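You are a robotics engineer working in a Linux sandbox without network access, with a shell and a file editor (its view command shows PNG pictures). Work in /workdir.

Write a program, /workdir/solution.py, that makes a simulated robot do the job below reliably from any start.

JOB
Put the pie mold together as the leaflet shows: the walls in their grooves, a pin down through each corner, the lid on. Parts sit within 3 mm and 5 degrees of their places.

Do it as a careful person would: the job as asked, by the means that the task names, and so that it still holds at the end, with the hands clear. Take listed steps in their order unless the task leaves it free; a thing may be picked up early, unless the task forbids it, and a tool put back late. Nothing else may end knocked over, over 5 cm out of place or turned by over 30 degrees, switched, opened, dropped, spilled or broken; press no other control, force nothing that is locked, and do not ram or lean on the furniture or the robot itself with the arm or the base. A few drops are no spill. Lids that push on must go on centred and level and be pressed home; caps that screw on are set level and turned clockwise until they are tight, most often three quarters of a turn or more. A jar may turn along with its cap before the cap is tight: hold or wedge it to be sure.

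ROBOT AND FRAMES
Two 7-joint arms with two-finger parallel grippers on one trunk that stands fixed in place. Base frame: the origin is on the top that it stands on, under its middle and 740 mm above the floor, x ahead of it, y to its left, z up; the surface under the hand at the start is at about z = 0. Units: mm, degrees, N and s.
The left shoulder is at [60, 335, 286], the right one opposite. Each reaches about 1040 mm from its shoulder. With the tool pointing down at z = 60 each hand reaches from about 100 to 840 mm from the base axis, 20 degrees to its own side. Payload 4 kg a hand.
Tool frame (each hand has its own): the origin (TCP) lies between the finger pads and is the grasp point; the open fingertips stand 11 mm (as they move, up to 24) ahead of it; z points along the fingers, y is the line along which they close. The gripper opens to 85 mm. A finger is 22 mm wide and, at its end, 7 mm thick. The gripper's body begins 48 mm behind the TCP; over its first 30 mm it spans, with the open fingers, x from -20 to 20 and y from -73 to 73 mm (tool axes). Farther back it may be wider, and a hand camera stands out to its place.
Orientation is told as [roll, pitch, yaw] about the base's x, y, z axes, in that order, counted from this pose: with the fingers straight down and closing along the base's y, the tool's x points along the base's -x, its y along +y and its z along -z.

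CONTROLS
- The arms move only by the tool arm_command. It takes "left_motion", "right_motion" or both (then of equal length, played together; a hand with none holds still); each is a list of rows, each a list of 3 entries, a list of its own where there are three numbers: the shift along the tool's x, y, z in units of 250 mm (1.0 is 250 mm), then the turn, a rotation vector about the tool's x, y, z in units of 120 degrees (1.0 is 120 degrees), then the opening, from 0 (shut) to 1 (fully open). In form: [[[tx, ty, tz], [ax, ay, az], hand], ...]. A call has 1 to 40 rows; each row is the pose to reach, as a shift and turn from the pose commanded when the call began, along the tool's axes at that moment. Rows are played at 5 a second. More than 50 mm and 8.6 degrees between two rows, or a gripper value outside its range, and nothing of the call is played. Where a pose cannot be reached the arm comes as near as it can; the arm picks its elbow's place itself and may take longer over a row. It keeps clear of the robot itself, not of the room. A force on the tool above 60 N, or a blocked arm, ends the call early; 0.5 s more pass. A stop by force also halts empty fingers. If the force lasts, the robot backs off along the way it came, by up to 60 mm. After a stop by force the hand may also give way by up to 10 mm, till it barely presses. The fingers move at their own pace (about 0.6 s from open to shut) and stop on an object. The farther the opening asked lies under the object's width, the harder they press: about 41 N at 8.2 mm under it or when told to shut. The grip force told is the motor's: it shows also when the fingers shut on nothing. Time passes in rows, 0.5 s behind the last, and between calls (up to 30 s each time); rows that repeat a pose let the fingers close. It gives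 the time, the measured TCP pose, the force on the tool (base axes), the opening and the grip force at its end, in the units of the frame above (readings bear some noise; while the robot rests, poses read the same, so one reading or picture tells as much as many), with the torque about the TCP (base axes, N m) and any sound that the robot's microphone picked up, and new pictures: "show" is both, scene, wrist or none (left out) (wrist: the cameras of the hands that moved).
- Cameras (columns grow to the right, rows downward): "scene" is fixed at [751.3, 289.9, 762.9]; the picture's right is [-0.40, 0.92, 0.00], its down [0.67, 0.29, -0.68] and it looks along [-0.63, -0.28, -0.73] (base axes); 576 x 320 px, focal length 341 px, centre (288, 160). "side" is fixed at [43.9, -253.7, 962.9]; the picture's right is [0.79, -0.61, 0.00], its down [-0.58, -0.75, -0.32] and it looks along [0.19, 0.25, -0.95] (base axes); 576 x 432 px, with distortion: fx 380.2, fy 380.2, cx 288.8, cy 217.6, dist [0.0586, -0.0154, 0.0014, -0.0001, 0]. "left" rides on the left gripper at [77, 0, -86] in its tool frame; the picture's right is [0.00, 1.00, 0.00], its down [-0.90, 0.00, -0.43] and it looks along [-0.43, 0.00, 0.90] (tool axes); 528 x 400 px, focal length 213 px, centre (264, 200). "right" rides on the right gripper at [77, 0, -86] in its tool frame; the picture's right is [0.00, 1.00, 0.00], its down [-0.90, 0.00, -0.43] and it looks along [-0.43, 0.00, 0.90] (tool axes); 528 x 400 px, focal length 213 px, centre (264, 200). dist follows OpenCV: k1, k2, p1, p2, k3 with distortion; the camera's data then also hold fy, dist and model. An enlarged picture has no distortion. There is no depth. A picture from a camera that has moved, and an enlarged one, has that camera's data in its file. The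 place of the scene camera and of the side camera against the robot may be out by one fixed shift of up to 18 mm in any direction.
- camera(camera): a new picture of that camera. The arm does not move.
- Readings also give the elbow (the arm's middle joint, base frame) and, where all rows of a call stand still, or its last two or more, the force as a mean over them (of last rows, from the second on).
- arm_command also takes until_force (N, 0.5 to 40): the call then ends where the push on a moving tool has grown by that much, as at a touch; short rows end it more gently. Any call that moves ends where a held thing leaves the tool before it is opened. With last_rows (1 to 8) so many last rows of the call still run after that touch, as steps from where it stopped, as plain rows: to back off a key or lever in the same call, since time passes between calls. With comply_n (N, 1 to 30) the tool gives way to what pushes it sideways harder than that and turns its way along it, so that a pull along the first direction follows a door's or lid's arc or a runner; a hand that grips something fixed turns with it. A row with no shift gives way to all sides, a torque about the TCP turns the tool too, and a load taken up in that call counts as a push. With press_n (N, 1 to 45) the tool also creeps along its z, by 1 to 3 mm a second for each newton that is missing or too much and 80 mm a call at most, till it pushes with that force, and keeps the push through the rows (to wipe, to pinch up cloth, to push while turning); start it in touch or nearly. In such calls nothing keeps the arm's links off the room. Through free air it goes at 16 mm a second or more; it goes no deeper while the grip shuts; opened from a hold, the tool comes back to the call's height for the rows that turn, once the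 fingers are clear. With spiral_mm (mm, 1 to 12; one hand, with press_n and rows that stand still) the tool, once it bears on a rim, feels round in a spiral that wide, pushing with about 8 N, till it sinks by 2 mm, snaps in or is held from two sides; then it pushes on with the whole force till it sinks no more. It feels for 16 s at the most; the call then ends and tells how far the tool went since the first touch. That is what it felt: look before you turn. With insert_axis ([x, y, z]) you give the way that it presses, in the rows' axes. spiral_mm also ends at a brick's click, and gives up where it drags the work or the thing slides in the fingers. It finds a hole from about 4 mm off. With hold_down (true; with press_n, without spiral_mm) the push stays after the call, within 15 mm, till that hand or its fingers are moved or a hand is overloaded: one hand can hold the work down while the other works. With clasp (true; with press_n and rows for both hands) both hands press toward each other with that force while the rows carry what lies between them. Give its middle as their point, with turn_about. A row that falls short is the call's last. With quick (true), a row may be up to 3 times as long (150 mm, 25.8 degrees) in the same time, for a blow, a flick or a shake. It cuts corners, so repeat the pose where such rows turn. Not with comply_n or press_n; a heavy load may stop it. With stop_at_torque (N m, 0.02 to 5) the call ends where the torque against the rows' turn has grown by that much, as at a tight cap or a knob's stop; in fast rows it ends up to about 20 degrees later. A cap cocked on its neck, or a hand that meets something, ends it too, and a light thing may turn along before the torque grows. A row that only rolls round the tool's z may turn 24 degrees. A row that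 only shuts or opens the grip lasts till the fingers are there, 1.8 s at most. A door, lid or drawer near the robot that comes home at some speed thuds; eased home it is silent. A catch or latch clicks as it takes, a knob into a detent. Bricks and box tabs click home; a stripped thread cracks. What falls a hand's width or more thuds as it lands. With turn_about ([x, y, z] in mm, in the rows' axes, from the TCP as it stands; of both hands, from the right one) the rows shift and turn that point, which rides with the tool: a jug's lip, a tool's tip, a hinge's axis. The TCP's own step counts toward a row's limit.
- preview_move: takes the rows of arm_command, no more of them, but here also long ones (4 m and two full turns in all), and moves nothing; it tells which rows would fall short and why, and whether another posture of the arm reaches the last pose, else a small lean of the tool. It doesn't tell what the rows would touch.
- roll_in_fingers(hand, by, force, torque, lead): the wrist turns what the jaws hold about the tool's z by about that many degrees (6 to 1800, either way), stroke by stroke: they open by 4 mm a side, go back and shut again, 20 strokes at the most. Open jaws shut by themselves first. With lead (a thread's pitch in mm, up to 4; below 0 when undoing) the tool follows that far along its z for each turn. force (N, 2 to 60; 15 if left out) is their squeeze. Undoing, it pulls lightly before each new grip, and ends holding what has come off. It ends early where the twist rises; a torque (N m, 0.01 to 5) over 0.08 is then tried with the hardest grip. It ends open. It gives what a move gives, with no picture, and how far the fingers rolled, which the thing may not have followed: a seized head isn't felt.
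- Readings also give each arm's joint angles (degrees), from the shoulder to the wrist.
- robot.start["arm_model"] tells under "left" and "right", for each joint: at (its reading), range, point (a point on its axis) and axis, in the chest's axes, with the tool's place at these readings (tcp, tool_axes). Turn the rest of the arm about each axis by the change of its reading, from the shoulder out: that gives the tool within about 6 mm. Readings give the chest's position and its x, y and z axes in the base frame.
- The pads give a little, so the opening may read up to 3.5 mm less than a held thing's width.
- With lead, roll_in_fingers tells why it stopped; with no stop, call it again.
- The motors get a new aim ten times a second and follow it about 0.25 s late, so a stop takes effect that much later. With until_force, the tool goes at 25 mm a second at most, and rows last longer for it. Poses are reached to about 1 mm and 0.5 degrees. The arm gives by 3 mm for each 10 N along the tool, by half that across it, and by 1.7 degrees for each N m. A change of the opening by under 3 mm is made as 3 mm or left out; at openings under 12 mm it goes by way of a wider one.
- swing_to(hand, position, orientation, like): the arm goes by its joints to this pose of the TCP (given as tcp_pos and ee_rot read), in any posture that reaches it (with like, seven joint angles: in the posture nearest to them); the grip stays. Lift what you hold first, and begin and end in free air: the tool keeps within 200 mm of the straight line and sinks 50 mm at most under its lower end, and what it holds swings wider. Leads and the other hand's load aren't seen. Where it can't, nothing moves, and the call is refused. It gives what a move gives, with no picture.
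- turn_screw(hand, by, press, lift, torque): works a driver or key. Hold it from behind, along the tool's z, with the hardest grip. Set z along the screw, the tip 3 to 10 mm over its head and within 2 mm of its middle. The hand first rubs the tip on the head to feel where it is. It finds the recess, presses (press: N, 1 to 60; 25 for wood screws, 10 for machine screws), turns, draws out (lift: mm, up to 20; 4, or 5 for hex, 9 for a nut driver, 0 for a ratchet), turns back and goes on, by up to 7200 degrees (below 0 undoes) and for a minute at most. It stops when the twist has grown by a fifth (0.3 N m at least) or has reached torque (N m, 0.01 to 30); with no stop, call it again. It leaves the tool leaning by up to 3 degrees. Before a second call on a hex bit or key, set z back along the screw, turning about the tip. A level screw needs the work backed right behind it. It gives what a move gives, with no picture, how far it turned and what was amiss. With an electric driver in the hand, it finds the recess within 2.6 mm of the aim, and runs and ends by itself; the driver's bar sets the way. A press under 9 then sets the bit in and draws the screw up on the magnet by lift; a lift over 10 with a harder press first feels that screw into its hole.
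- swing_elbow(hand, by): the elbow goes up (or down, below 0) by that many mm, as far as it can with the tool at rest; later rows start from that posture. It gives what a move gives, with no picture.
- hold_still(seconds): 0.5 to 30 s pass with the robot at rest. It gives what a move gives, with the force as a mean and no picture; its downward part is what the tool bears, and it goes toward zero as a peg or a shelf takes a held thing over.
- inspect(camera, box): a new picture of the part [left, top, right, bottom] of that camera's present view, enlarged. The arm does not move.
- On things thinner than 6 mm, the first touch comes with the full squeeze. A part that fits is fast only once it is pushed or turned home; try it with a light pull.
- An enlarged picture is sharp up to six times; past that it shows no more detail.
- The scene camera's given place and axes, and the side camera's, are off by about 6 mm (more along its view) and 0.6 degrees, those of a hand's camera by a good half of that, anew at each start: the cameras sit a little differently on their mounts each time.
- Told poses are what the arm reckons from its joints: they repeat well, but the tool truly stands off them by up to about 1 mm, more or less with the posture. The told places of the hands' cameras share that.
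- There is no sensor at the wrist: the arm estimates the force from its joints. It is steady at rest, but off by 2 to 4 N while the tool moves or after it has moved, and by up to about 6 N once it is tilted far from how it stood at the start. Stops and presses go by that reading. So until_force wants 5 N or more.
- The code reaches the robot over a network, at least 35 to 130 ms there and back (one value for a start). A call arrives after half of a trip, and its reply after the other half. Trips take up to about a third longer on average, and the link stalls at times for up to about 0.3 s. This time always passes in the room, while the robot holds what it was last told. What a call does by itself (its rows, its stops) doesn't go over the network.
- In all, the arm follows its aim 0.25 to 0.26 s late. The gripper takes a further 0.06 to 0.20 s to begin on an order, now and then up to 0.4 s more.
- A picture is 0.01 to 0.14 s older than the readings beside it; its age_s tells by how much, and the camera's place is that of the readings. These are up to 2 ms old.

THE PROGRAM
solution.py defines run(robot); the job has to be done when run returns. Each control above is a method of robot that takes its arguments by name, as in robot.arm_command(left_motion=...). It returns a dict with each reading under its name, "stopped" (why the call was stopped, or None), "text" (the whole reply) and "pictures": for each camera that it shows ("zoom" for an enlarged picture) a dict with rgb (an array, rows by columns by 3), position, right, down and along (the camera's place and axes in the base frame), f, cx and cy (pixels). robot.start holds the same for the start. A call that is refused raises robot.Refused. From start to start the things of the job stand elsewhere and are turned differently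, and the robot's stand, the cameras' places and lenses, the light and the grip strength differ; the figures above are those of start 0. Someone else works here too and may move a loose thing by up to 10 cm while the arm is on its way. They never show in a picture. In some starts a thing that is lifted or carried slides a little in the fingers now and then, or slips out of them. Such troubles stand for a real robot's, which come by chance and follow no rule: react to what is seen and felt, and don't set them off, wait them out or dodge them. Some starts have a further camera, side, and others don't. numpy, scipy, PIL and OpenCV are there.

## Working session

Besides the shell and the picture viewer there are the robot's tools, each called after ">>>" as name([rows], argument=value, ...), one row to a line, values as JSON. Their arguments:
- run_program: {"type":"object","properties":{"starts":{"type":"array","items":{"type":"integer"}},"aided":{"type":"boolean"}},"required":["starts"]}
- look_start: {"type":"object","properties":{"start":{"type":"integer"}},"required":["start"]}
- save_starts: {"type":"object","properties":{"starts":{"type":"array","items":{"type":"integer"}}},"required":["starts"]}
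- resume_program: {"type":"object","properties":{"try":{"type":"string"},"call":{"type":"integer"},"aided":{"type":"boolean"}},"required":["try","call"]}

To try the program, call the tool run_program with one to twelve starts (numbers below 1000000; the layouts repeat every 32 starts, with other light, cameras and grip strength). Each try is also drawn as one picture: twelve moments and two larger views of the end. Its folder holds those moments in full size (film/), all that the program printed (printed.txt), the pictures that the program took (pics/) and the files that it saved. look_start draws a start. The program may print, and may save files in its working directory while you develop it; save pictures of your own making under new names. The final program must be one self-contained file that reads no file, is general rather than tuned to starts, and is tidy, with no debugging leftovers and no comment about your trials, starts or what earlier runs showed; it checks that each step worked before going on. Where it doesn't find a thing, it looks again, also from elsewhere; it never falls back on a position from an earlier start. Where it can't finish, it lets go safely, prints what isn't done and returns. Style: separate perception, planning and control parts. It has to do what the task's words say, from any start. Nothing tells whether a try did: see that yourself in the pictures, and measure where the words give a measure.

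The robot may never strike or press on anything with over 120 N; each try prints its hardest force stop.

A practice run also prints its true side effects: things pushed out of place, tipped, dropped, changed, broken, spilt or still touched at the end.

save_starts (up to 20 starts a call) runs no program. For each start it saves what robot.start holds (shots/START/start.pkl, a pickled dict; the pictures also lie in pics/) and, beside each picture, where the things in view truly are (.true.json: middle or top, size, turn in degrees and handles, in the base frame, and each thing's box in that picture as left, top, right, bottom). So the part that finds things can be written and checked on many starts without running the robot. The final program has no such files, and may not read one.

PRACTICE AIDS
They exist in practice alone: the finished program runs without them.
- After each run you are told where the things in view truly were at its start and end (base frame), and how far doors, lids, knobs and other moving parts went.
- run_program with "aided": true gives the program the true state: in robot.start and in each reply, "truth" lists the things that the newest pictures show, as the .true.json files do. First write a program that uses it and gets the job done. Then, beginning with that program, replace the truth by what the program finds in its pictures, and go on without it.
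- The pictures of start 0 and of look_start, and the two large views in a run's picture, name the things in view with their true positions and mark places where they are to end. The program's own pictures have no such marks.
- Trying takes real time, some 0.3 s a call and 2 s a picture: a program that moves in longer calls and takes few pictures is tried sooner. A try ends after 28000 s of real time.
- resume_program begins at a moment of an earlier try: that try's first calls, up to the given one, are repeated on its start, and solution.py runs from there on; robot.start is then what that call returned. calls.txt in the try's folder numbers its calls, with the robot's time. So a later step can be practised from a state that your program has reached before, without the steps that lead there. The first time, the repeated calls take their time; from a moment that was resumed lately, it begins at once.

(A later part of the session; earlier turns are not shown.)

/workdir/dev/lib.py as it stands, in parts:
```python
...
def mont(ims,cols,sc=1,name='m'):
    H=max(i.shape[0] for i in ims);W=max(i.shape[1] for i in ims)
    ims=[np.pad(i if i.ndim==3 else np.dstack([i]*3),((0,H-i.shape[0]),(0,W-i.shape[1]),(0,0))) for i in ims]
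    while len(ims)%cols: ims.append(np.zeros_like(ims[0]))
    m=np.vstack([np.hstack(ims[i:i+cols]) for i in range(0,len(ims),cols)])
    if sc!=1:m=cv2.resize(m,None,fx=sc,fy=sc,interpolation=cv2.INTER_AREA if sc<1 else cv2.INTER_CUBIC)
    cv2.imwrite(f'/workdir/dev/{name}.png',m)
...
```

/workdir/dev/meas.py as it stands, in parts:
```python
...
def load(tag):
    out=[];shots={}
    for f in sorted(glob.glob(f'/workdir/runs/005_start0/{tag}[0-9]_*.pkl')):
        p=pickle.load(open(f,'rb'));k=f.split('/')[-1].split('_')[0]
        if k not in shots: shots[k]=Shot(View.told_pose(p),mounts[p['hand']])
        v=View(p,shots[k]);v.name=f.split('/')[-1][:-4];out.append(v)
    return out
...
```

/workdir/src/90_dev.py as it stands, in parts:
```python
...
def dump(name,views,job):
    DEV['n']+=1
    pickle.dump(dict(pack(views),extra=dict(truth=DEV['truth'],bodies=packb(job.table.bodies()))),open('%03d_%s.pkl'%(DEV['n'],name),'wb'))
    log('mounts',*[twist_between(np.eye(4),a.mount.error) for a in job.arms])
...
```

```bash
cd /workdir && cat src/60_control.py src/70_job.py src/90_dev.py; cat dev/lib.py dev/show.py dev/build.py
```

```text
# ======================================================================================
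# Control: moving one arm and its camera
# ======================================================================================

PARKED_JOINTS = np.array([0.0, 0, 0, 38, 0, 108, 0])


class Setback(Exception):
    """A step did not work out; the job looks again and tries anew."""


class Arm:
    """One arm: what it was last told, what it last read, and what it holds."""

    def __init__(self, robot, name):
        self.robot, self.name, self.reading = robot, name, robot.start
        chest = pose(robot.start["chest position"], Rotation.from_matrix(np.array(robot.start["chest axes"]).T).as_matrix())
        self.chain = Chain(robot.start["arm_model"][name], chest)
        self.side = np.sign(self.chain.root[1])
        self.aim, self.grip, self.parked = self.pose, FULL_OPENING, False
        self.load, self.grasp = None, None
        picture = robot.start["pictures"][name]
        self.focal, self.middle = picture["f"], np.array([picture["cx"], picture["cy"]])
        self.frame = np.array(picture["rgb"].shape[1::-1])
        self.camera = inverse(self.pose) @ View.told_pose(picture)
        self.mount = Mount()

    @property
    def pose(self):
        axes = Rotation.from_euler("xyz", self.reading[self.name + "_ee_rot"], degrees=True).as_matrix()
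        return pose(self.reading[self.name + "_tcp_pos"], axes @ TOOL_DOWN)

    @property
    def opening(self):
        return max(self.reading[self.name + "_opening"], 0.0)

    @property
    def force(self):
        return np.array(self.reading[self.name + "_wrist_force"])

    @property
    def joints(self):
        return np.array(self.reading[self.name + "_joint angles"])

    @property
    def hand(self):
        return Body(hand_shape(round(self.opening)), self.pose)

    @property
    def carried(self):
        """The load where it now is."""
        return Body(self.load.shape, self.pose @ self.load.pose)

    def rows(self, path):
        """Rows for a path; the turn stays continuous past half a turn."""
        rows, last = [], np.zeros(3)
        for place in path:
            local = inverse(self.aim) @ place
            spin = Rotation.from_matrix(local[:3, :3]).as_rotvec(degrees=True)
            last = min(spin, spin - 360 * unit(spin), key=lambda option: np.linalg.norm(option - last))
            rows.append([(local[:3, 3] / 250).tolist(), (last / 120).tolist(), float(self.grip / FULL_OPENING)])
        return rows

    def can_follow(self, path):
        picked = path[::-1][::int(np.ceil(len(path) / 40))][::-1]
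        try:
            reply = self.robot.preview_move(**{self.name + "_motion": self.rows(picked)})
        except self.robot.Refused as refusal:
            log("   preview refused", refusal)  # DEV
            return False
        if "fall short" in reply["text"]: log("   preview", reply["text"][:200], self.joints.round(), path[-1][:3, 3].round())  # DEV
        return "fall short" not in reply["text"]

    def follow(self, path, **options):
        """Plays a path. Gives why it stopped early, or None."""
        while path:
            count = next((i for i, place in enumerate(path[:40]) if gap(self.aim, place)[1] > 100), min(40, len(path)))
            piece, path = path[:max(count, 1)], path[max(count, 1):]
            self.reading = self.robot.arm_command(**{self.name + "_motion": self.rows(piece)}, show="none", **options)
            stopped = self.reading["stopped"] or ("out of reach" if "out of reach" in self.reading["text"] else None)
            miss = twist_between(piece[-1], self.pose)
            if stopped or options.keys() - {"until_force"}:
                self.aim = self.pose
            else:
                self.aim = twisted(piece[-1], miss * (1.0 if np.linalg.norm(miss[:3]) > 4 else 0.25))
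            if stopped:
                return stopped
        return None

    def move(self, goal, step=45.0):
        """Goes straight to the goal, through free air."""
        stopped = self.follow(straight(self.aim, goal, step))
        if stopped:
            raise Setback(f"the {self.name} arm was stopped: {stopped}")

    def feel(self, goal, step=2.0, force=8.0):
        """Creeps toward the goal. Tells whether it touched something on the way."""
        stopped = self.follow(straight(self.aim, goal, step), until_force=force)
        log("   feel", stopped, twist_between(goal, self.pose)[:3].round(1), self.force)  # DEV
        return stopped is not None

    def settle(self, goal, tolerance=(0.3, 0.15)):
        """Goes to the goal and takes out what the arm is still off by."""
        self.move(goal, 15.0)
        for _ in range(3):
            if (np.array(gap(self.pose, goal)) < tolerance).all():
                break
            self.aim = self.pose
            self.move(goal)

    def set_grip(self, opening):
        self.grip = float(np.clip(opening, 0, FULL_OPENING))
        self.follow([self.aim] * 5)

    def swing(self, goal, like):
        """Goes by the joints; tells whether the arm got there."""
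        angles = Rotation.from_matrix(goal[:3, :3] @ TOOL_DOWN).as_euler("xyz", degrees=True)
        try:
            self.reading = self.robot.swing_to(hand=self.name, position=goal[:3, 3].tolist(),
                                               orientation=angles.tolist(), like=like.tolist())
        except self.robot.Refused as refusal:
            log("   swing refused", self.name, refusal, self.joints.round(), like.round())  # DEV
            return False
        arrived = gap(self.pose, goal)[0] < 4 and not self.reading["stopped"]
        if not arrived: log("   swing failed", self.name, self.reading["text"][:200])  # DEV
        self.aim = goal if arrived else self.pose
        return arrived

    def rise(self, height):
        """Lifts the hand and its load straight up until all is above the height."""
        lift = height - lowest(self.aim, self.opening, self.load)
        if lift > 1:
            self.follow(straight(self.aim, shifted(self.aim, lift * Z)))

    def change_posture(self, goal, room):
        """Swings, high over the table, into the posture that suits the goal."""
        (posture,), _ = self.chain.postures([goal])
        if not self.parked:
            self.rise(300)
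        for x, y in ((310, 200 * self.side), (330, 60 * self.side), (380, 300 * self.side)):
            tools = [tool_down((x, y, 400 if self.load else 340), yaw) for yaw in range(0, 360, 15)]
            joints, strains = self.chain.postures(tools)
            best = np.argmin(strains + np.abs(joints[:, 6] - posture[6]) / 30)
            if room.clearance([tools[best]], self.opening, self.load) > 20 and self.swing(tools[best], joints[best]):
                self.parked = False
                return
        raise Setback(f"the {self.name} arm finds no way to its work")

    def travel(self, goal, room):
        """Goes to a goal in free air, round whatever is in the way."""
        for fresh_posture in (self.parked, True):
            if fresh_posture:
                self.change_posture(goal, room)
            for path in itertools.islice(plan_routes(self, goal, room), 4):
                if self.can_follow(path):
                    stopped = self.follow(path)
                    log("  travel", self.name, len(path), goal[:3, 3].round(), self.joints.round(), stopped or "")  # DEV
                    if stopped:
                        raise Setback(f"the {self.name} arm was stopped: {stopped}")
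                    return
        raise Setback(f"the {self.name} arm finds no route")

    def park(self, room):
        """Folds the arm up, out of the other's way."""
        if not self.parked:
            self.rise(300)
            joints = PARKED_JOINTS + [0, 0, 0, 0, 0, 0, np.clip(self.joints[6], -90, 90)]
            goal = self.chain.poses(joints)[0]
            if not self.swing(goal, joints):
                self.change_posture(tool_down((330, 200 * self.side, 340), 150 * self.side), room)
                if not self.swing(goal, joints):
                    raise Setback(f"the {self.name} arm cannot be folded up")
            self.parked = True

    def pixels(self, tool, points):
        """Where the points show in the camera's whole picture with the tool at a pose, and their depths."""
        local = apply(inverse(tool @ self.camera @ self.mount.error), points)
        depth = np.maximum(local[:, 2:], 30)
        return self.middle + self.focal * local[:, :2] / depth, depth

    def frame_round(self, points, margin):
        """The part of the picture that holds the points with margin (mm) round them."""
        pixels, depth = self.pixels(self.pose, points)
        pad = margin * self.focal / depth
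        low, high = np.clip((pixels - pad).min(0), 0, self.frame), np.clip((pixels + pad).max(0), 0, self.frame)
        size = self.frame * np.clip(((high - low) / self.frame).max(), 1 / 5.5, 1)
        corner = np.clip((low + high - size) / 2, 0, self.frame - size)
        return [*corner, *(corner + size)]

    def pictures(self, boxes):
        """Views of parts of the camera's picture, once the arm rests."""
        self.reading = self.robot.hold_still(seconds=0.5)
        views, shot = [], None
        for box in boxes:
            picture = self.robot.inspect(camera=self.name, box=[int(round(edge)) for edge in box])["pictures"]["zoom"]
            shot = shot or Shot(View.told_pose(picture), self.mount, [self.hand])
            views.append(View(picture, shot))
        return views

    def look_at(self, *point_sets, margin=12.0):
        return self.pictures([self.frame_round(points, margin) for points in point_sets])

    def look_round(self):
        """Views of all that the fingers leave free, and of the whole picture."""
        return self.pictures([np.tile(self.frame, 2) * box for box in ((0, 0, 0.59, 0.59), (0.41, 0, 1, 0.59), (0, 0, 1, 1))])
# ======================================================================================
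# The job
# ======================================================================================

SURVEY_HEIGHT = 430.0
NEAR_STATIONS = [((190, -200), (230, -250)), ((190, -10), (270, -50)), ((440, -10), (290, -50)), ((440, -230), (250, -250)),
                 ((440, 130), (290, 130)), ((440, 380), (290, 380)), ((230, 370), (320, 380)), ((190, 130), (290, 150))]
FAR_STATIONS = [((600, -40), (640, 30)), ((740, 10), (700, 60)), ((700, 170), (700, 80)), ((560, 220), (620, 100))]

# How far above its place a part is held for each look on its way in, and how far outward.
APPROACHES = {LONG_WALL: ((96, 0), (10, 0)), SHORT_WALL: ((96, 2.5), (46, 2.5), (8, 0.2)),
              PIN: ((80, 0), (53, 0)), LID: ((40, 0), (22, 0), (8, 0))}


class Job:
    def __init__(self, robot):
        self.arms = [Arm(robot, "right"), Arm(robot, "left")]
        self.table = Table([arm.chain.root for arm in self.arms])

    def room(self, *left_out):
        return Room(self.table.obstacles(*left_out))

    def use(self, arm):
        """Clears the other arm out of the way."""
        for other in self.arms:
            if other is not arm:
                other.park(self.room())

    # ---------------------------------------------------------------------------- looking

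    def go_and_see(self, arm, eyes, points):
        """Brings the camera to one of the eyes; tells whether that worked."""
        tool = plan_viewpoint(arm, eyes, points, self.room())
        if tool is None:
            return False
        self.use(arm)
        if arm.grip < FULL_OPENING:
            arm.set_grip(FULL_OPENING)
        arm.travel(tool, self.room())
        return True

    def tour(self, stations):
        views = []
        for arm in sorted(self.arms, key=lambda arm: arm.parked):
            for eye, middle in stations:
                ring = [[*middle, 30] + 150 * turn(Z, yaw)[:, 0] for yaw in range(0, 360, 30)]
                if (eye[1] > 50) == (arm.side > 0) and self.go_and_see(arm, [np.array([*eye, SURVEY_HEIGHT])], ring):
                    views += arm.look_round()
        return views

    def survey(self):
        views = self.tour(NEAR_STATIONS)
        self.table.take_stock(views)
        if self.table.leaflet and (not self.table.base or any(map(self.table.missing, NAMES))):
            further = self.tour(FAR_STATIONS)
            if further:
                views += further
                self.table.take_stock(views)
        self.overview = views
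        dump("survey", views, self)  # DEV

    def look_from_sides(self, arm, points, across, count=2):
        """Views of the points from eyes round them, starting in the direction across."""
        views, middle = [], np.mean(points, 0)
        for side in range(count):
            bearings = 360 / count * side + np.array([0, 35, -35, 70, -70])
            eyes = [middle + reach * turn(Z, bearing) @ across + 220 * Z for reach in (120, 60) for bearing in bearings]
            if self.go_and_see(arm, eyes, points):
                views += arm.look_at(points, margin=25)
        return views

    def examine(self, arm, part):
        """Looks closely at a loose part; gives the views."""
        across = unit(np.cross(part.pose[:3, 0], Z)) if part.shape is not PIN else unit(np.cross(part.centre - arm.chain.root, Z))
        views = self.look_from_sides(arm, part.corners, across)
        if not views or not self.table.refresh(part, views):
            raise Setback(f"a {NAMES[part.shape]} is not where it was")
        return views

    def sight_load(self, arm, views):
        """Fits the load, which may have slid in the fingers, to views of it."""
        tool, fits = arm.pose, []
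        pads = tool @ pose((fingertip(arm.opening) - 10) * Z)
        for spreads in ((1.5, 1.0, 1.0, 0.5, 1.2, 0.6), (5, 1.2, 5, 0.7, 7, 4 if arm.load.shape is LID else 0.7)):
            body = arm.carried
            fits.append(polish(body, views, self.table.bodies(), Belief(body.pose, spreads, pads), 0.5))
        best = fits[int(fits[1].match > fits[0].match + 0.05)]
        log("   load %.2f %.2f" % (fits[0].match, fits[1].match), twist_between(inverse(arm.grasp.tool), inverse(tool) @ best.pose).round(1))  # DEV
        arm.load.pose = inverse(tool) @ best.pose
        return best

    def sight(self, arm, place, first):
        """Sees the load and the mold in the same pictures."""
        near = arm.carried.cloud
        near = near[np.linalg.norm(near - (arm.pose @ arm.camera @ pose(170 * Z))[:3, 3], axis=1) < 1000]
        views = arm.look_at(np.vstack([near, self.table.base.corners]), self.near_end(arm, place))
        load = self.sight_load(arm, views)
        match = self.table.locate_mold(views, [load], 1.0 if first else 0.4, 0.6)
        log("   mold %.2f" % match, descr(self.table.base), "rel", twist_between(place.pose, inverse(self.table.base.pose) @ load.pose).round(2))  # DEV
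        snap("sight", views, [load, *self.table.mold], self.table.bodies())  # DEV
        if match < 0.25:
            raise Setback("the mold is not where it was")

    def near_end(self, arm, place):
        """The part of the load that lies toward the camera, as it is now and in its place."""
        cloud = arm.load.cloud
        local = arm.load.shape.cloud[cloud[:, 0] > cloud[:, 0].max() - 50]
        goal = min((self.table.goal(place, spin) for spin in place.turns), key=lambda goal: gap(goal, arm.carried.pose)[1])
        return np.vstack([apply(arm.carried.pose, local), apply(goal, local)])

    # ---------------------------------------------------------------------------- taking

    def grip(self, arm, part, grasp):
        """Closes in on a part from just over it and takes hold."""
        tool = part.pose @ grasp.tool
        advance = fingertip(grasp.width) - fingertip(grasp.opening)
        arm.settle(backed_off(tool, 26), (0.6, 0.4))
        on_table = lowest(backed_off(tool, -2), grasp.width) < BOARD_TOP + 6
        if arm.feel(backed_off(tool, -advance - 1) if on_table else tool, 2.0 if on_table else 4.0):
            short = -apply(inverse(tool), arm.pose[:3, 3])[2]
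            if not on_table or short + advance > 9:
                raise Setback(f"the fingers met something at a {NAMES[part.shape]}")
            tool = backed_off(tool, max(short + advance + 0.2, 0))
        arm.move(tool)
        arm.set_grip(0)
        log("  grip", arm.name, arm.opening, arm.force)  # DEV
        if not -4 < arm.opening - grasp.width < 2.5 or arm.opening < 0.5:
            raise Setback(f"the fingers missed a {NAMES[part.shape]}")
        arm.load, arm.grasp = Body(part.shape, inverse(arm.pose) @ part.pose), grasp

    def pick(self, arm, part, grasp, views):
        self.use(arm)
        arm.travel(backed_off(part.pose @ grasp.tool, 95), self.room())
        above = arm.look_at(part.corners, margin=20)
        check = polish(Body(part.shape, part.pose), above, self.table.bodies(part), rough_belief(part, 0.5), 0.7)
        log("  hover", descr(check))  # DEV
        snap("hover", above, [check], self.table.bodies(part))  # DEV
        if check.match < 0.3 or np.linalg.norm(check.centre - part.centre) > 5:
            raise Setback(f"a {NAMES[part.shape]} has moved")
        polish(part, views + above, self.table.bodies(part), rough_belief(part, 0.4), 0.6)
        log("  final", descr(part))  # DEV
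        arm.set_grip(grasp.opening)
        self.grip(arm, part, grasp)
        self.table.loose.remove(part)
        arm.move(shifted(arm.aim, 32 * Z), 8.0)

    def hand_over(self, giver, meeting, taker, take):
        """Passes a wall that was lying to the other hand, which takes it by its upper edge."""
        giver.travel(meeting @ inverse(giver.load.pose), self.room())
        wall = self.sight_load(giver, giver.look_at(giver.carried.corners))
        room = Room([*self.table.obstacles(), giver.hand, wall])
        taker.set_grip(take.opening)
        taker.travel(backed_off(wall.pose @ take.tool, 90), room)
        views = taker.look_at(wall.corners)
        polish(wall, views, [giver.hand], Belief(wall.pose, (2, 2, 2, 1, 1, 1), pose(wall.centre)), 0.6)
        log("  taker sees", descr(wall), twist_between(giver.carried.pose, wall.pose).round(1))  # DEV
        snap("taker", views, [wall], [giver.hand])  # DEV
        self.grip(taker, wall, take)
        giver.set_grip(FULL_OPENING)
        giver.load = None
        giver.move(backed_off(giver.aim, 90), 20.0)
        giver.park(self.room())

    # ---------------------------------------------------------------------------- putting

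    def aim_for(self, place, spin):
        """Where the part has to go, given how the parts that it meets truly stand."""
        goal = self.table.goal(place, spin)
        if place.shape is PIN:
            holes = [apply(wall.pose, wall.shape.knuckle_top * [end, 1, 1])
                     for wall in self.table.placed.values() if wall.shape is SHORT_WALL for end in (1, -1)]
            hole = min(holes, key=lambda hole: np.linalg.norm(hole - goal[:3, 3]))
            return shifted(goal, (hole - goal[:3, 3]) * [1, 1, 0])
        return goal

    def insert(self, arm, place, spin):
        def tool(height, outward=0.0):
            return self.aim_for(place, spin) @ pose((0, outward, height)) @ inverse(arm.load.pose)

        stages = APPROACHES[place.shape]
        arm.travel(tool(*stages[0]), self.room())
        self.sight(arm, place, True)
        for (height, outward), (lower, further) in zip(stages, stages[1:]):
            arm.settle(tool(height, outward))
            if arm.feel(tool(lower, outward), 5.0):
                raise Setback(f"a {NAMES[place.shape]} met something on its way in")
            arm.settle(tool(lower, further))
            self.sight(arm, place, False)
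        for attempt in range(4):
            arm.settle(tool(*stages[-1]))
            log("   settled", twist_between(tool(*stages[-1]), arm.pose).round(2))  # DEV
            arm.feel(tool(-2.5), 1.5)
            left = (arm.pose[:3, 3] - tool(0)[:3, 3])[2]
            log("   left %.1f" % left)  # DEV
            if left < 2.0:
                return
            self.sight(arm, place, False)
            arm.move(shifted(arm.aim, (stages[-1][0] - left) * Z), 5.0)
        raise Setback(f"a {NAMES[place.shape]} does not go in")

    def let_go(self, arm):
        arm.move(shifted(arm.aim, 0.2 * Z))
        part = arm.carried
        arm.set_grip(arm.grasp.width + 16)
        arm.load = None
        arm.move(backed_off(arm.aim, 35), 10.0)
        arm.rise(CRUISE + 30)
        return part

    def set_down(self, arm):
        """Stands the load on a free spot of the table that both arms reach."""
        raise Setback("set_down")

    def deliver(self, arm):
        shape = arm.load.shape
        goals = {(place, spin): self.table.goal(place, spin) for place in self.table.open_places(shape) for spin in place.turns}
        goal = plan_delivery(arm, list(goals.values()), self.room())
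        if goal is None:
            return self.set_down(arm)
        place, spin = next(key for key, value in goals.items() if value is goal)
        self.insert(arm, place, spin)
        self.table.placed[place] = self.let_go(arm)
        arm.set_grip(FULL_OPENING)
        views = arm.look_at(np.vstack([self.table.base.corners, self.table.placed[place].corners]))
        self.table.locate_mold(views, spread=0.4)
        snap("placed", views, self.table.mold, self.table.bodies())  # DEV
        if not self.table.check_placed(place, views):
            raise Setback(f"a {NAMES[shape]} does not sit in its place")

    # ---------------------------------------------------------------------------- the steps

    def plan(self, part):
        """(cost, first arm, its grasp, ...) for bringing a part to the mold, or None."""
        goals = [self.table.goal(place, spin) for place in self.table.open_places(part.shape) for spin in place.turns]
        if part.shape in WALLS and part.lean > 45:
            return plan_handover(part, goals, self.arms, self.room(part))
        return plan_transfer(part, goals, self.arms, self.room(part))

    def fit_next(self, shape):
        plans = [(self.plan(part), part) for part in self.table.loose if part.shape is shape]
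        plans = [(plan, part) for plan, part in plans if plan]
        if not plans:
            raise Setback(f"no {NAMES[shape]} is in reach")
        plan, part = min(plans, key=lambda option: option[0][0])
        log("fit", descr(part), plan[1].name, "%.1f" % plan[0])  # DEV
        views = self.examine(plan[1], part)
        plan = self.plan(part)
        if not plan:
            raise Setback(f"a {NAMES[shape]} cannot be taken")
        _, arm, grasp, *onward = plan
        self.pick(arm, part, grasp, views)
        if len(onward) > 1:
            self.hand_over(arm, *onward)
            arm = onward[1]
        self.deliver(arm)

    def run(self):
        self.survey()
        for shape in NAMES:
            while self.table.open_places(shape):
                self.fit_next(shape)


def run(robot):
    dev_start(robot)  # DEV
    Job(robot).run()
import pickle, time
np.set_printoptions(suppress=True,precision=2,linewidth=200)
TAG={BASE:'base',LONG_WALL:'long',SHORT_WALL:'short',LID:'lid',PIN:'pin',LEAFLET:'leaf'}
TRUE={BASE:'pie mold base',LONG_WALL:'long mold wall',SHORT_WALL:'short mold wall',LID:'pie mold lid',PIN:'corner pin',LEAFLET:'leaflet'}
DEV=dict(n=0,truth=[],calls=0,file=None,t0=time.process_time())
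def dev_start(robot):
    DEV.update(n=0,truth=robot.start.get('truth') or [],calls=0,file=open('log.txt','w'))
    for name in ('arm_command','hold_still','swing_to','inspect','preview_move','swing_elbow','camera'):
        def wrap(f):
            def g(**k):
                r=f(**k);DEV['calls']+=1
                for t in r.get('truth') or []:
                    same=[o for o in DEV['truth'] if o['name']==t['name']]
                    DEV['truth']=[o for o in DEV['truth'] if not(o['name']==t['name'] and np.linalg.norm(np.array(o['centre'])-t['centre'])<25)]+[t]
                return r
            return g
        try: setattr(robot,name,wrap(getattr(robot,name)))
        except Exception as e: print('wrap',e)
def log(*a):
    if DEV['file']: print('%4d %3.0f'%(DEV['calls'],time.process_time()-DEV['t0']),*a,file=DEV['file'],flush=True)
def descr(b):
    s='%s %.2f %s yaw=%.1f lean=%.1f'%(TAG[b.shape],b.match,np.round(b.centre,1),heading(b.pose[:3,0]),b.lean)
    ts=[t for t in DEV['truth'] if t['name']==TRUE[b.shape]]
    if ts and b.shape is not LEAFLET:
        t=min(ts,key=lambda t:np.linalg.norm(b.centre-t['centre']))
        dy=(heading(b.pose[:3,0])-t['yaw'])%360-180
        if b.shape in (BASE,LID): dy=(dy+90)%180-90
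        s+=' <%s %.0f t%d>'%(np.round(b.centre-t['centre'],1),0 if b.shape is PIN else dy,t['tilt'])
    return s
def pack(views):
    shots=list(dict.fromkeys(v.shot for v in views))
    return dict(shots=[dict(told=s.told,mount=id(s.mount),error=s.mount.error,slack=s.slack,hand=[(b.pose,0,round(-2*b.shape.high[5][1])) for b in s.hand[:1]]) for s in shots],
      views=[dict(png=cv2.imencode('.png',v.rgb)[1],f=v.focal,cx=v.middle[0]+.5,cy=v.middle[1]+.5,shot=shots.index(v.shot)) for v in views])
SHAPES={v:k for k,v in globals().items() if isinstance(v,Shape)}
def packb(bodies): return [(SHAPES.get(b.shape),b.pose,b.match) for b in bodies if b.shape in SHAPES]
def dump(name,views,job):
    DEV['n']+=1
    pickle.dump(dict(pack(views),extra=dict(truth=DEV['truth'],bodies=packb(job.table.bodies()))),open('%03d_%s.pkl'%(DEV['n'],name),'wb'))
    log('mounts',*[twist_between(np.eye(4),a.mount.error) for a in job.arms])
def snap(name,views,bodies,others):
    DEV['n']+=1
    pickle.dump(dict(pack(views),extra=dict(truth=DEV['truth'],bodies=packb(bodies),others=packb([o for o in others if o not in bodies]))),open('%03d_%s.pkl'%(DEV['n'],name),'wb'))
    log('   snap',DEV['n'],name)
import os
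os.environ['OMP_NUM_THREADS']='1';os.environ['OPENBLAS_NUM_THREADS']='1'
import pickle,glob,sys,re,time,json
for f in sorted(glob.glob('/workdir/src/[0-8]*.py')): exec(compile(open(f).read(),f,'exec'))
np.set_printoptions(suppress=True,precision=2,linewidth=170)
def load_views(f,keep_error=False):
    d=pickle.load(open(f,'rb'));mounts={}
    shots=[]
    for s in d['shots']:
        m=mounts.setdefault(s['mount'],Mount())
        if keep_error: m.error=s['error']
        shots.append(Shot(s['told'],m,[Body(hand_shape(round(2*abs(h[1])) if len(h)==2 else h[2]),h[0]) for h in s['hand']]))
    return [View(dict(rgb=cv2.imdecode(v['png'],1),f=v['f'],cx=v['cx'],cy=v['cy']),shots[v['shot']]) for v in d['views']],d['extra']
def draw(v,bodies,sc=1):
    im=cv2.resize(v.rgb[:,:,::-1],None,fx=sc,fy=sc,interpolation=cv2.INTER_CUBIC)
    im=(255*(im/255.)**0.7).astype(np.uint8)
    for b in bodies:
        _,px,n,_,w=v.outline(b,bodies)
        for q,ww in zip((px+.5)*sc-.5,w): cv2.circle(im,tuple(np.round(q*8).astype(int)),6,(0,255,0) if ww>.7 else (255,0,255),-1,cv2.LINE_AA,3)
    return im
def mont(ims,cols,sc=1,name='m'):
    H=max(i.shape[0] for i in ims);W=max(i.shape[1] for i in ims)
    ims=[np.pad(i if i.ndim==3 else np.dstack([i]*3),((0,H-i.shape[0]),(0,W-i.shape[1]),(0,0))) for i in ims]
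    while len(ims)%cols: ims.append(np.zeros_like(ims[0]))
    m=np.vstack([np.hstack(ims[i:i+cols]) for i in range(0,len(ims),cols)])
    if sc!=1:m=cv2.resize(m,None,fx=sc,fy=sc,interpolation=cv2.INTER_AREA if sc<1 else cv2.INTER_CUBIC)
    cv2.imwrite(f'/workdir/dev/{name}.png',m)
KINDS={'pie mold base':BASE,'long mold wall':LONG_WALL,'short mold wall':SHORT_WALL,'pie mold lid':LID,'corner pin':PIN,'leaflet':LEAFLET}
TAG={BASE:'base',LONG_WALL:'long',SHORT_WALL:'short',LID:'lid',PIN:'pin',LEAFLET:'leaf'}
SURVEYS=(2,3,5,7,9,12,17,18,19,25,28,31)
FIXED=[Body(ARM_FOOT,pose((60,330,0))),Body(ARM_FOOT,pose((60,-330,0))),Body(TRUNK,pose())]
def true_centre(t):
    c=np.array(t['centre'],float)
    if t['name']=='leaflet': c=c+turn(Z,t['yaw'])@[0,-19,0]
    return c
def nearest_truth(T,b):
    ts=[t for t in T if KINDS.get(t['name']) is b.shape]
    if not ts: return None,999
    t=min(ts,key=lambda t:np.linalg.norm(true_centre(t)-b.centre))
    return t,np.linalg.norm(true_centre(t)-b.centre)
def descr(b):
    return '%s c=%s yaw=%.1f tilt=%.1f'%(TAG[b.shape],np.round(b.centre,1),heading(b.pose[:3,0]),angle_between(b.pose[:3,2],Z))
def log(*a): print(*a)
def snap(*a): pass
def load_snap(f):
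    views,ex=load_views(f,True)
    mk=lambda L:[Body(globals()[n],p) for n,p,m in L]
    return views,mk(ex.get('bodies',[])),mk(ex.get('others',[])),ex['truth']
def draw(v,bodies,others=(),sc=1):
    im=cv2.resize(v.rgb[:,:,::-1],None,fx=sc,fy=sc,interpolation=cv2.INTER_CUBIC)
    im=(255*(im/255.)**0.7).astype(np.uint8)
    for b in bodies:
        _,px,n,_,w=v.outline(b,[*bodies,*others])
        for q,ww in zip((px+.5)*sc-.5,w): cv2.circle(im,tuple(np.round(q*8).astype(int)),6,(0,255,0) if ww>.7 else (255,0,255),-1,cv2.LINE_AA,3)
    return im
def rundir(s): return sorted(glob.glob(f'/workdir/runs/*_start{s}'))[-1] if str(s).isdigit() else '/workdir/runs/'+s
exec(open('/workdir/dev/lib.py').read())
# show.py start cols scale n...
d=rundir(sys.argv[1]);ims=[]
for n in sys.argv[4:]:
    views,bodies,others,T=load_snap(glob.glob(f'{d}/{int(n):03d}_*.pkl')[0])
    for v in views:
        im=draw(v,bodies,others);cv2.putText(im,n,(5,20),0,.7,(255,255,0),2);ims.append(im)
mont(ims,int(sys.argv[2]),float(sys.argv[3]))
import sys,glob
final=len(sys.argv)>1 and sys.argv[1]=='final'
parts=[open(f).read().strip('\n') for f in sorted(glob.glob('/workdir/src/*.py')) if not(final and 'dev' in f)]
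text='\n\n\n'.join(parts)+'\n'
if final: text=''.join(l for l in text.splitlines(True) if not l.rstrip().endswith('# DEV'))
open('/workdir/solution.py','w').write(text)
compile(text,'solution.py','exec');print(len(text.splitlines()),'lines')
```

```bash
cd /workdir && cat runs/010_start0/log.txt; ls runs/010_start0 runs/010_start0/film; python dev/show.py 0 3 0.9 5 6 7
```

```text
   3   0   travel right 10 [ 228. -267.  344.] [-33. -23. -30. 113. -11.  87. 125.] 
   9   0   travel right 7 [256. -49. 344.] [ -5.  18. -78.  93.  17.  84.  75.] 
  15   0   travel right 8 [465. -56. 327.] [ -7.  37. -62.  71.  18.  84.  71.] 
  21   0   travel right 7 [ 465. -276.  327.] [-41.  34. -69.  80.  16.  88.  94.] 
  29   0   travel left 6 [465. 175. 327.] [ 16.  20.   8.  80. -17.  86. 114.] 
  35   1   travel left 12 [401. 446. 344.] [ 2.  7. 25. 93. -3. 81. 82.] 
  41   1   travel left 7 [204. 414. 327.] [ -1. -24.  33. 119.  -2.  82.  92.] 
  47   1   travel left 11 [227. 196. 344.] [ 20. -13. -13. 111.  -3.  83.  88.] 
  51   3   find ['leaf 0.59 [517.6 -58.  127.2] yaw=-86.2 lean=32.2']
  51   4   find ['base 0.63 [254.   88.7   6.8] yaw=76.1 lean=0.1 <[-3.  -3.3  2.8] 0 t0>']
  51   7   find ['lid 0.65 [ 351.5 -155.1   22.4] yaw=90.6 lean=2.1 <[-5.5 -0.1 -1.6] 1 t0>']
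  51   8   find ['pin 0.72 [205.5 -79.2  42.2] yaw=-0.1 lean=1.3 <[-5.5 -0.2  0.2] 0 t2>', 'pin 0.66 [225.4 239.1  51.5] yaw=-0.0 lean=1.7 <[-0.6 -1.9  9.5] 0 t2>', 'pin 0.65 [270.1 -79.1  36.9] yaw=-0.0 lean=1.0 <[-5.9 -0.1 -5.1] 0 t2>', 'pin 0.62 [290.1 239.5  49.6] yaw=-0.2 lean=1.3 <[-0.9 -1.5  7.6] 0 t2>']
  51  18   find ['long 0.56 [298.8 437.   36. ] yaw=6.5 lean=1.5 <[ 0.8 -1.   3. ] -1 t0>', 'long 0.51 [294.1 302.4  41.4] yaw=179.6 lean=2.1 <[-0.9 -1.6  0.4] -0 t0>']
  51  24   find ['short 0.57 [ 127.8 -202.5   31.2] yaw=-118.2 lean=1.3 <[-3.2 -1.5 -1.8] -0 t0>', 'short 0.50 [ 261.5 -289.9   29.5] yaw=-159.3 lean=1.4 <[-2.5 -0.9 -3.5] 1 t0>']
  51  24 mounts [ 3.07  3.05  0.31  0.12 -0.27  0.34] [ 0.51 -3.45  3.62 -0.37 -0.12 -0.07]
  51  24 fit long 0.56 [298.8 437.   36. ] yaw=6.5 lean=1.5 <[ 0.8 -1.   3. ] -1 t0> left 2.3
  53  24   travel left 8 [312. 414. 193.] [  3.   3.   4. 130.  20.  49.  78.] 
  58  24   travel left 25 [238. 473. 193.] [-18.  10.  30. 123.  -9.  64.  -7.] 
  60  25   refresh long 0.60 [299.9 436.3  31.7] yaw=6.3 lean=0.2 <[ 1.9 -1.7 -1.3] -1 t0>
  60  25    snap 2 refresh
  62  25   travel left 11 [300. 433. 162.] [ -9.   6.  17. 131.  -3.  42.  21.] 
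  64  25   hover long 0.57 [300.9 437.6  33.8] yaw=6.5 lean=3.0 <[ 2.9 -0.4  0.8] -0 t0>
  64  25    snap 3 hover
  64  25   final long 0.58 [300.2 436.5  31.8] yaw=6.4 lean=0.4 <[ 2.2 -1.5 -1.2] -1 t0>
  67  25    feel None [0.1 0.2 0.1] [-0.1  0.9  0.9]
  69  25   grip left 2.9 [-0.4  0.8  0.2]
  73  25   travel left 18 [289.  81. 169.] [ 30.  16. -22. 118.   8.  47.  48.] 
  76  26    load 0.63 0.62 [ 3.3 -1.9  0.1  0.2  1.4 -0.1]
  76  26    mold 0.59 base 0.63 [255.6  90.1   4.9] yaw=76.3 lean=0.0 <[-1.4 -1.9  0.9] 0 t0> rel [-4.02 -0.47 96.43 -0.47  1.46  0.01]
  76  26    snap 4 sight
  81  26    feel None [-0.3  0.3 -0. ] [-0.8  0.3 -1.2]
  88  26    load 0.61 0.62 [ 3.4 -1.6  0.7  0.1  1.4 -0.2]
  88  26    mold 0.63 base 0.63 [256.4  88.9   5.8] yaw=76.5 lean=0.0 <[-0.6 -3.1  1.8] 0 t0> rel [ 1.07  0.7   8.47 -0.06  0.15 -0.1 ]
  88  26    snap 5 sight
  92  26    settled [-0.56 -0.31 -0.04 -0.25 -0.   -0.1 ]
  93  26    feel None [ 0.  -0.9  1.3] [ 1.  -1.4  3.3]
  93  26    left -1.2
 100  26    snap 6 placed
 100  26   check long 0.66 [296.   80.4  41.3] yaw=-103.8 lean=2.7 <[ 0.  -2.6  2.3] 0 t2> off 2.5 2.7
 100  27 fit long 0.51 [294.1 302.4  41.4] yaw=179.6 lean=2.1 <[-0.9 -1.6  0.4] -0 t0> left 3.1
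 103  27   travel left 25 [248. 339. 198.] [ -5.   0.  14. 131. -11.  60. -34.] 
 108  27   travel left 21 [245. 265. 198.] [ 20.   4. -11. 128.   9.  62.  24.] 
 110  28   refresh long 0.56 [296.3 303.1  39.7] yaw=179.6 lean=0.7 <[ 1.3 -0.9 -1.3] -0 t0>
 110  28    snap 7 refresh
 112  28   travel left 12 [334. 308. 163.] [  8.  22.   7. 113.  -4.  66.   2.] 
 114  28   hover long 0.62 [297.1 303.2  41.1] yaw=-180.0 lean=2.0 <[ 2.1 -0.8  0.1] 0 t0>
 114  28    snap 8 hover
 114  28   final long 0.56 [296.7 303.2  39.5] yaw=179.9 lean=0.9 <[ 1.7 -0.8 -1.5] -0 t0>
 117  28    feel None [-0.4 -0.1  0. ] [ 0.1 -1.   0.6]
 119  28   grip left 2.9 [0.3 0.  0.8]
 123  28   travel left 22 [220.  94. 170.] [ 48.  22. -26. 114.  21.  65.  18.] 
 126  29    load 0.68 0.68 [ 3.2 -1.2 -1.7 -0.3  1.3  0.4]
 126  29    mold 0.65 base 0.63 [256.5  87.8   5.7] yaw=76.4 lean=0.1 <[-0.5 -4.2  1.7] 0 t0> rel [-2.44 -0.85 96.79  0.73  1.4  -0.07]
 126  29    snap 9 sight
 131  29    feel None [ 0.2 -0.3  0.2] [-0.2  0.4 -0.3]
 138  29    load 0.71 0.71 [ 3.9 -1.1 -2.2 -0.4  1.5  0.5]
 138  29    mold 0.66 base 0.63 [256.2  87.    5.7] yaw=76.1 lean=0.1 <[-0.8 -5.   1.7] 0 t0> rel [ 0.44  0.22 10.16  0.09  0.04  0.07]
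 138  29    snap 10 sight
 142  29    settled [ 0.4  -0.71 -0.84 -0.11  0.12  0.07]
 143  29    feel None [-0.3 -0.   0.6] [ 0.6 -0.3  3.9]
 143  29    left -1.9
 150  30    snap 11 placed
 150  30   check long 0.65 [216.4  97.5  38.3] yaw=76.3 lean=1.0 <[-0.6 -3.5  1.3] 0 t0> off 0.7 1.0
 150  30 fit short 0.50 [ 261.5 -289.9   29.5] yaw=-159.3 lean=1.4 <[-2.5 -0.9 -3.5] 1 t0> left 1.9
 152  30   travel left 12 [ 263. -151.  147.] [ 34.  46. -44.  85.  18.  58.  73.] 
 156  30   travel left 7 [ 386. -313.  147.] [ 49.  64. -32.  36.  16.  76.  55.] 
 158  31   refresh short 0.66 [ 263.4 -290.4   36.6] yaw=-160.4 lean=0.7 <[-0.6 -1.4  3.6] -0 t0>
 158  31    snap 12 refresh
 161  31   travel left 22 [ 263. -288.  167.] [ 72.  55.   1.  45.  -1.  81. -91.] 
 163  31   hover short 0.63 [ 265.5 -289.2   35.5] yaw=-160.1 lean=2.5 <[ 1.5 -0.2  2.5] -0 t0>
 163  31    snap 13 hover
 163  31   final short 0.60 [ 263.4 -290.4   36.5] yaw=-160.5 lean=0.3 <[-0.6 -1.4  3.5] -1 t0>
 166  31    feel None [ 0.1  0.5 -0.2] [-0.2 -0.5 -0.1]
 168  31   grip left 2.9 [ 0.1 -0.6 -0.2]
 171  31   travel left 11 [238.  11. 170.] [ 53.  18. -10. 113.   4.  49. -51.] 
 174  32    load 0.63 0.67 [ 4.   1.   1.3 -0.8 -1.6 -0.9]
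 174  32    mold 0.68 base 0.63 [258.3  91.3   5. ] yaw=75.9 lean=0.0 <[ 1.3 -0.7  1. ] -0 t0> rel [-7.03 -3.39 95.11  1.52  0.36  1.14]
 174  32    snap 14 sight
 179  32    feel stopped in row 11 (left hand): the force on the tool changed by as much as was asked; the commanded pose now lies on the row's line, as far along as the tool got [-0.6  0.3  4.5] [-0.4 -0.1  0.4]
runs/010_start0:
001_survey.pkl
002_refresh.pkl
003_hover.pkl
004_sight.pkl
005_sight.pkl
006_placed.pkl
007_refresh.pkl
008_hover.pkl
009_sight.pkl
010_sight.pkl
011_placed.pkl
012_refresh.pkl
013_hover.pkl
014_sight.pkl
calls.txt
film
film.png
log.txt
pics
printed.txt
solution.py

runs/010_start0/film:
00_0s.png
01_11s.png
02_29s.png
03_42s.png
04_82s.png
05_93s.png
06_113s.png
07_128s.png
08_152s.png
09_173s.png
10_208s.png
11_230s.png
```

View /workdir/start0/pics/000_scene.png

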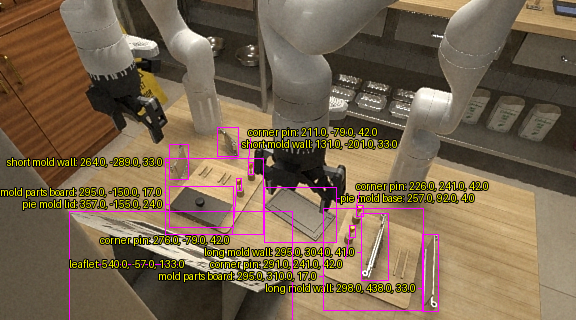

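View /workdir/dev/m.png

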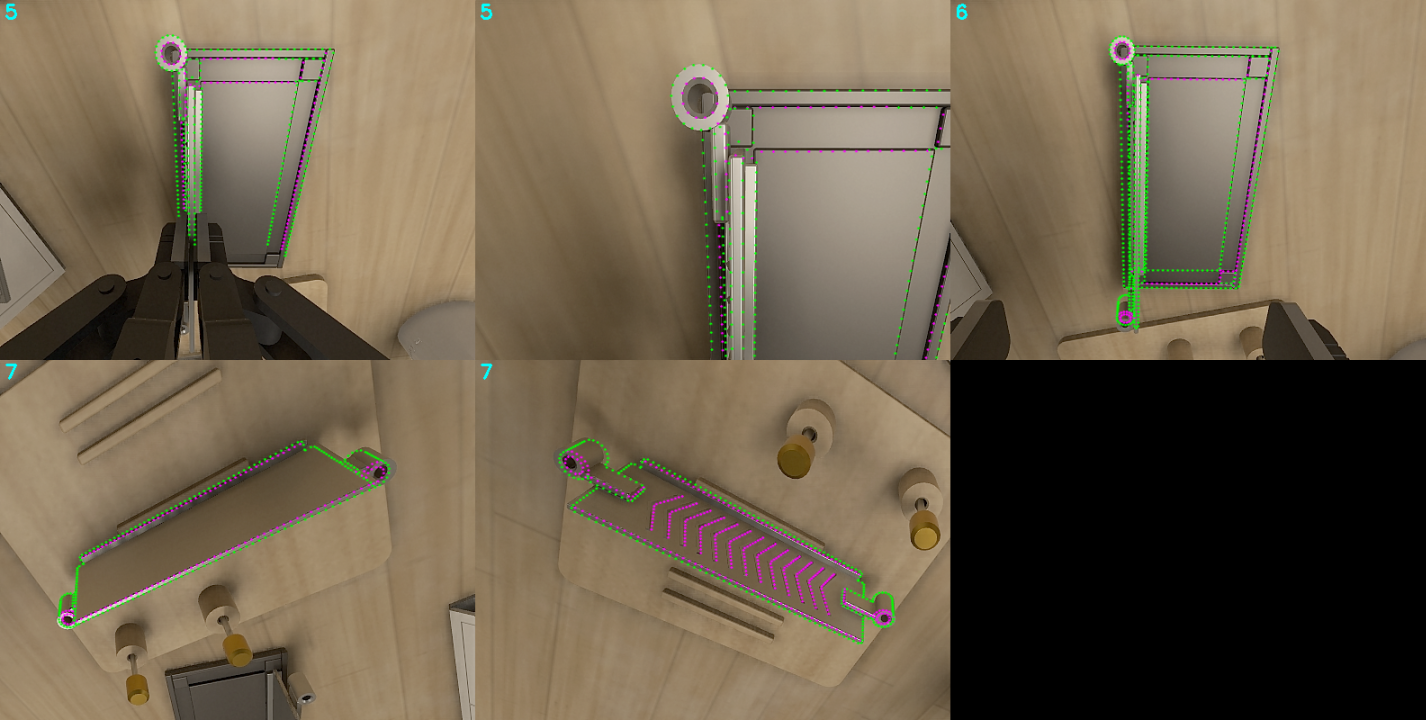

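```bash
cd /workdir && cat > /workdir/solution.py <<'EOF'
import numpy as np, pickle, cv2
def run(robot):
    out=[]
    for op in (1.0,0.0,0.5,1.0):
        rows=[[[0,0,0],[0,0,0],op]]*6
        r=robot.arm_command(left_motion=rows,right_motion=rows,show="none")
        r=robot.hold_still(seconds=0.5)
        for h in ('left','right'):
            boxes=[(0,0,528,400)]
            if op==1.0: boxes+=[(90,200,222,300),(306,200,438,300),(0,200,264,400),(264,200,528,400)]
            if op==0.0: boxes+=[(198,190,330,290),(132,200,396,400)]
            for b in boxes:
                p=robot.inspect(camera=h,box=list(b))['pictures']['zoom']
                out.append(dict(h=h,op=r[h+'_opening'],box=b,pos=r[h+'_tcp_pos'],rot=r[h+'_ee_rot'],pic=p))
    pickle.dump(out,open('fing.pkl','wb'))
EOF
```

```text
(no output)
```

>>> run_program(starts=[0], aided=true)

```text
start 0: the program ran to its end; ended at 17 s after 36 calls; force stops 0; side effects: none; picture: runs/011_start0/film.png
truly, at the start (base frame, mm): pie mold base middle [257.0, 92.0, 4.0], turned -104.0 degrees; long mold wall middle [295.0, 304.0, 41.0], turned 0.0 degrees; short mold wall middle [264.0, -289.0, 33.0], turned 20.0 degrees; long mold wall middle [298.0, 438.0, 33.0], turned -173.0 degrees; short mold wall middle [131.0, -201.0, 33.0], turned 62.0 degrees; corner pin middle [226.0, 241.0, 42.0], turned -90.0 degrees; corner pin middle [291.0, 241.0, 42.0], turned -90.0 degrees; corner pin middle [211.0, -79.0, 42.0], turned -90.0 degrees; corner pin middle [276.0, -79.0, 42.0], turned -90.0 degrees; pie mold lid middle [357.0, -155.0, 24.0], turned -90.0 degrees; leaflet middle [540.0, -57.0, 133.0], turned -87.0 degrees; mold parts board middle [295.0, -150.0, 17.0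], turned -90.0 degrees; mold parts board middle [295.0, 310.0, 17.0], turned -90.0 degrees; sweet bun middle [857.0, 109.0, 286.0]
truly, at the end (base frame, mm): pie mold base middle [257.0, 92.0, 4.0], turned -104.0 degrees; long mold wall middle [295.0, 304.0, 41.0], turned 0.0 degrees; short mold wall middle [264.0, -289.0, 33.0], turned 20.0 degrees; long mold wall middle [298.0, 438.0, 33.0], turned -173.0 degrees; short mold wall middle [131.0, -201.0, 33.0], turned 62.0 degrees; corner pin middle [226.0, 241.0, 42.0], turned -90.0 degrees; corner pin middle [291.0, 241.0, 42.0], turned -90.0 degrees; corner pin middle [211.0, -79.0, 42.0], turned -90.0 degrees; corner pin middle [276.0, -79.0, 42.0], turned -90.0 degrees; pie mold lid middle [357.0, -155.0, 24.0], turned -90.0 degrees; leaflet middle [540.0, -57.0, 133.0], turned -87.0 degrees; mold parts board middle [295.0, -150.0, 17.0], turned -90.0 degrees; mold parts board middle [295.0, 310.0, 17.0], turned -90.0 degrees; sweet bun middle [857.0, 109.0, 286.0]
```

```bash
cd /workdir && cat > dev/f1.py <<'EOF'
exec(open('/workdir/dev/lib.py').read())
D=pickle.load(open('runs/011_start0/fing.pkl','rb'))
for i,d in enumerate(D): print(i,d['h'],d['op'],d['box'],d['pic']['rgb'].shape,d['pic']['f'],d['pic']['cx'],d['pic']['cy'])
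g=lambda i:(255*(D[i]['pic']['rgb'][:,:,::-1]/255.)**0.55).astype(np.uint8)
mont([g(i) for i in (0,1,2,5,6,7,10,11,12)],3,0.9)
EOF
python dev/f1.py | head -16
```

```text
0 left 85.3 (0, 0, 528, 400) (400, 528, 3) 213.1 264.0 200.0
1 left 85.3 (90, 200, 222, 300) (400, 528, 3) 852.3 696.0 0.0
2 left 85.3 (306, 200, 438, 300) (400, 528, 3) 852.3 -168.0 0.0
3 left 85.3 (0, 200, 264, 400) (400, 528, 3) 426.1 528.0 0.0
4 left 85.3 (264, 200, 528, 400) (400, 528, 3) 426.1 0.0 0.0
5 right 85.3 (0, 0, 528, 400) (400, 528, 3) 213.1 264.0 200.0
6 right 85.3 (90, 200, 222, 300) (400, 528, 3) 852.3 696.0 0.0
7 right 85.3 (306, 200, 438, 300) (400, 528, 3) 852.3 -168.0 0.0
8 right 85.3 (0, 200, 264, 400) (400, 528, 3) 426.1 528.0 0.0
9 right 85.3 (264, 200, 528, 400) (400, 528, 3) 426.1 0.0 0.0
10 left 0.0 (0, 0, 528, 400) (400, 528, 3) 213.1 264.0 200.0
11 left 0.0 (198, 190, 330, 290) (400, 528, 3) 852.3 264.0 40.0
12 left 0.0 (132, 200, 396, 400) (400, 528, 3) 426.1 264.0 0.0
13 right 0.0 (0, 0, 528, 400) (400, 528, 3) 213.1 264.0 200.0
14 right 0.0 (198, 190, 330, 290) (400, 528, 3) 852.3 264.0 40.0
15 right 0.0 (132, 200, 396, 400) (400, 528, 3) 426.1 264.0 0.0
```

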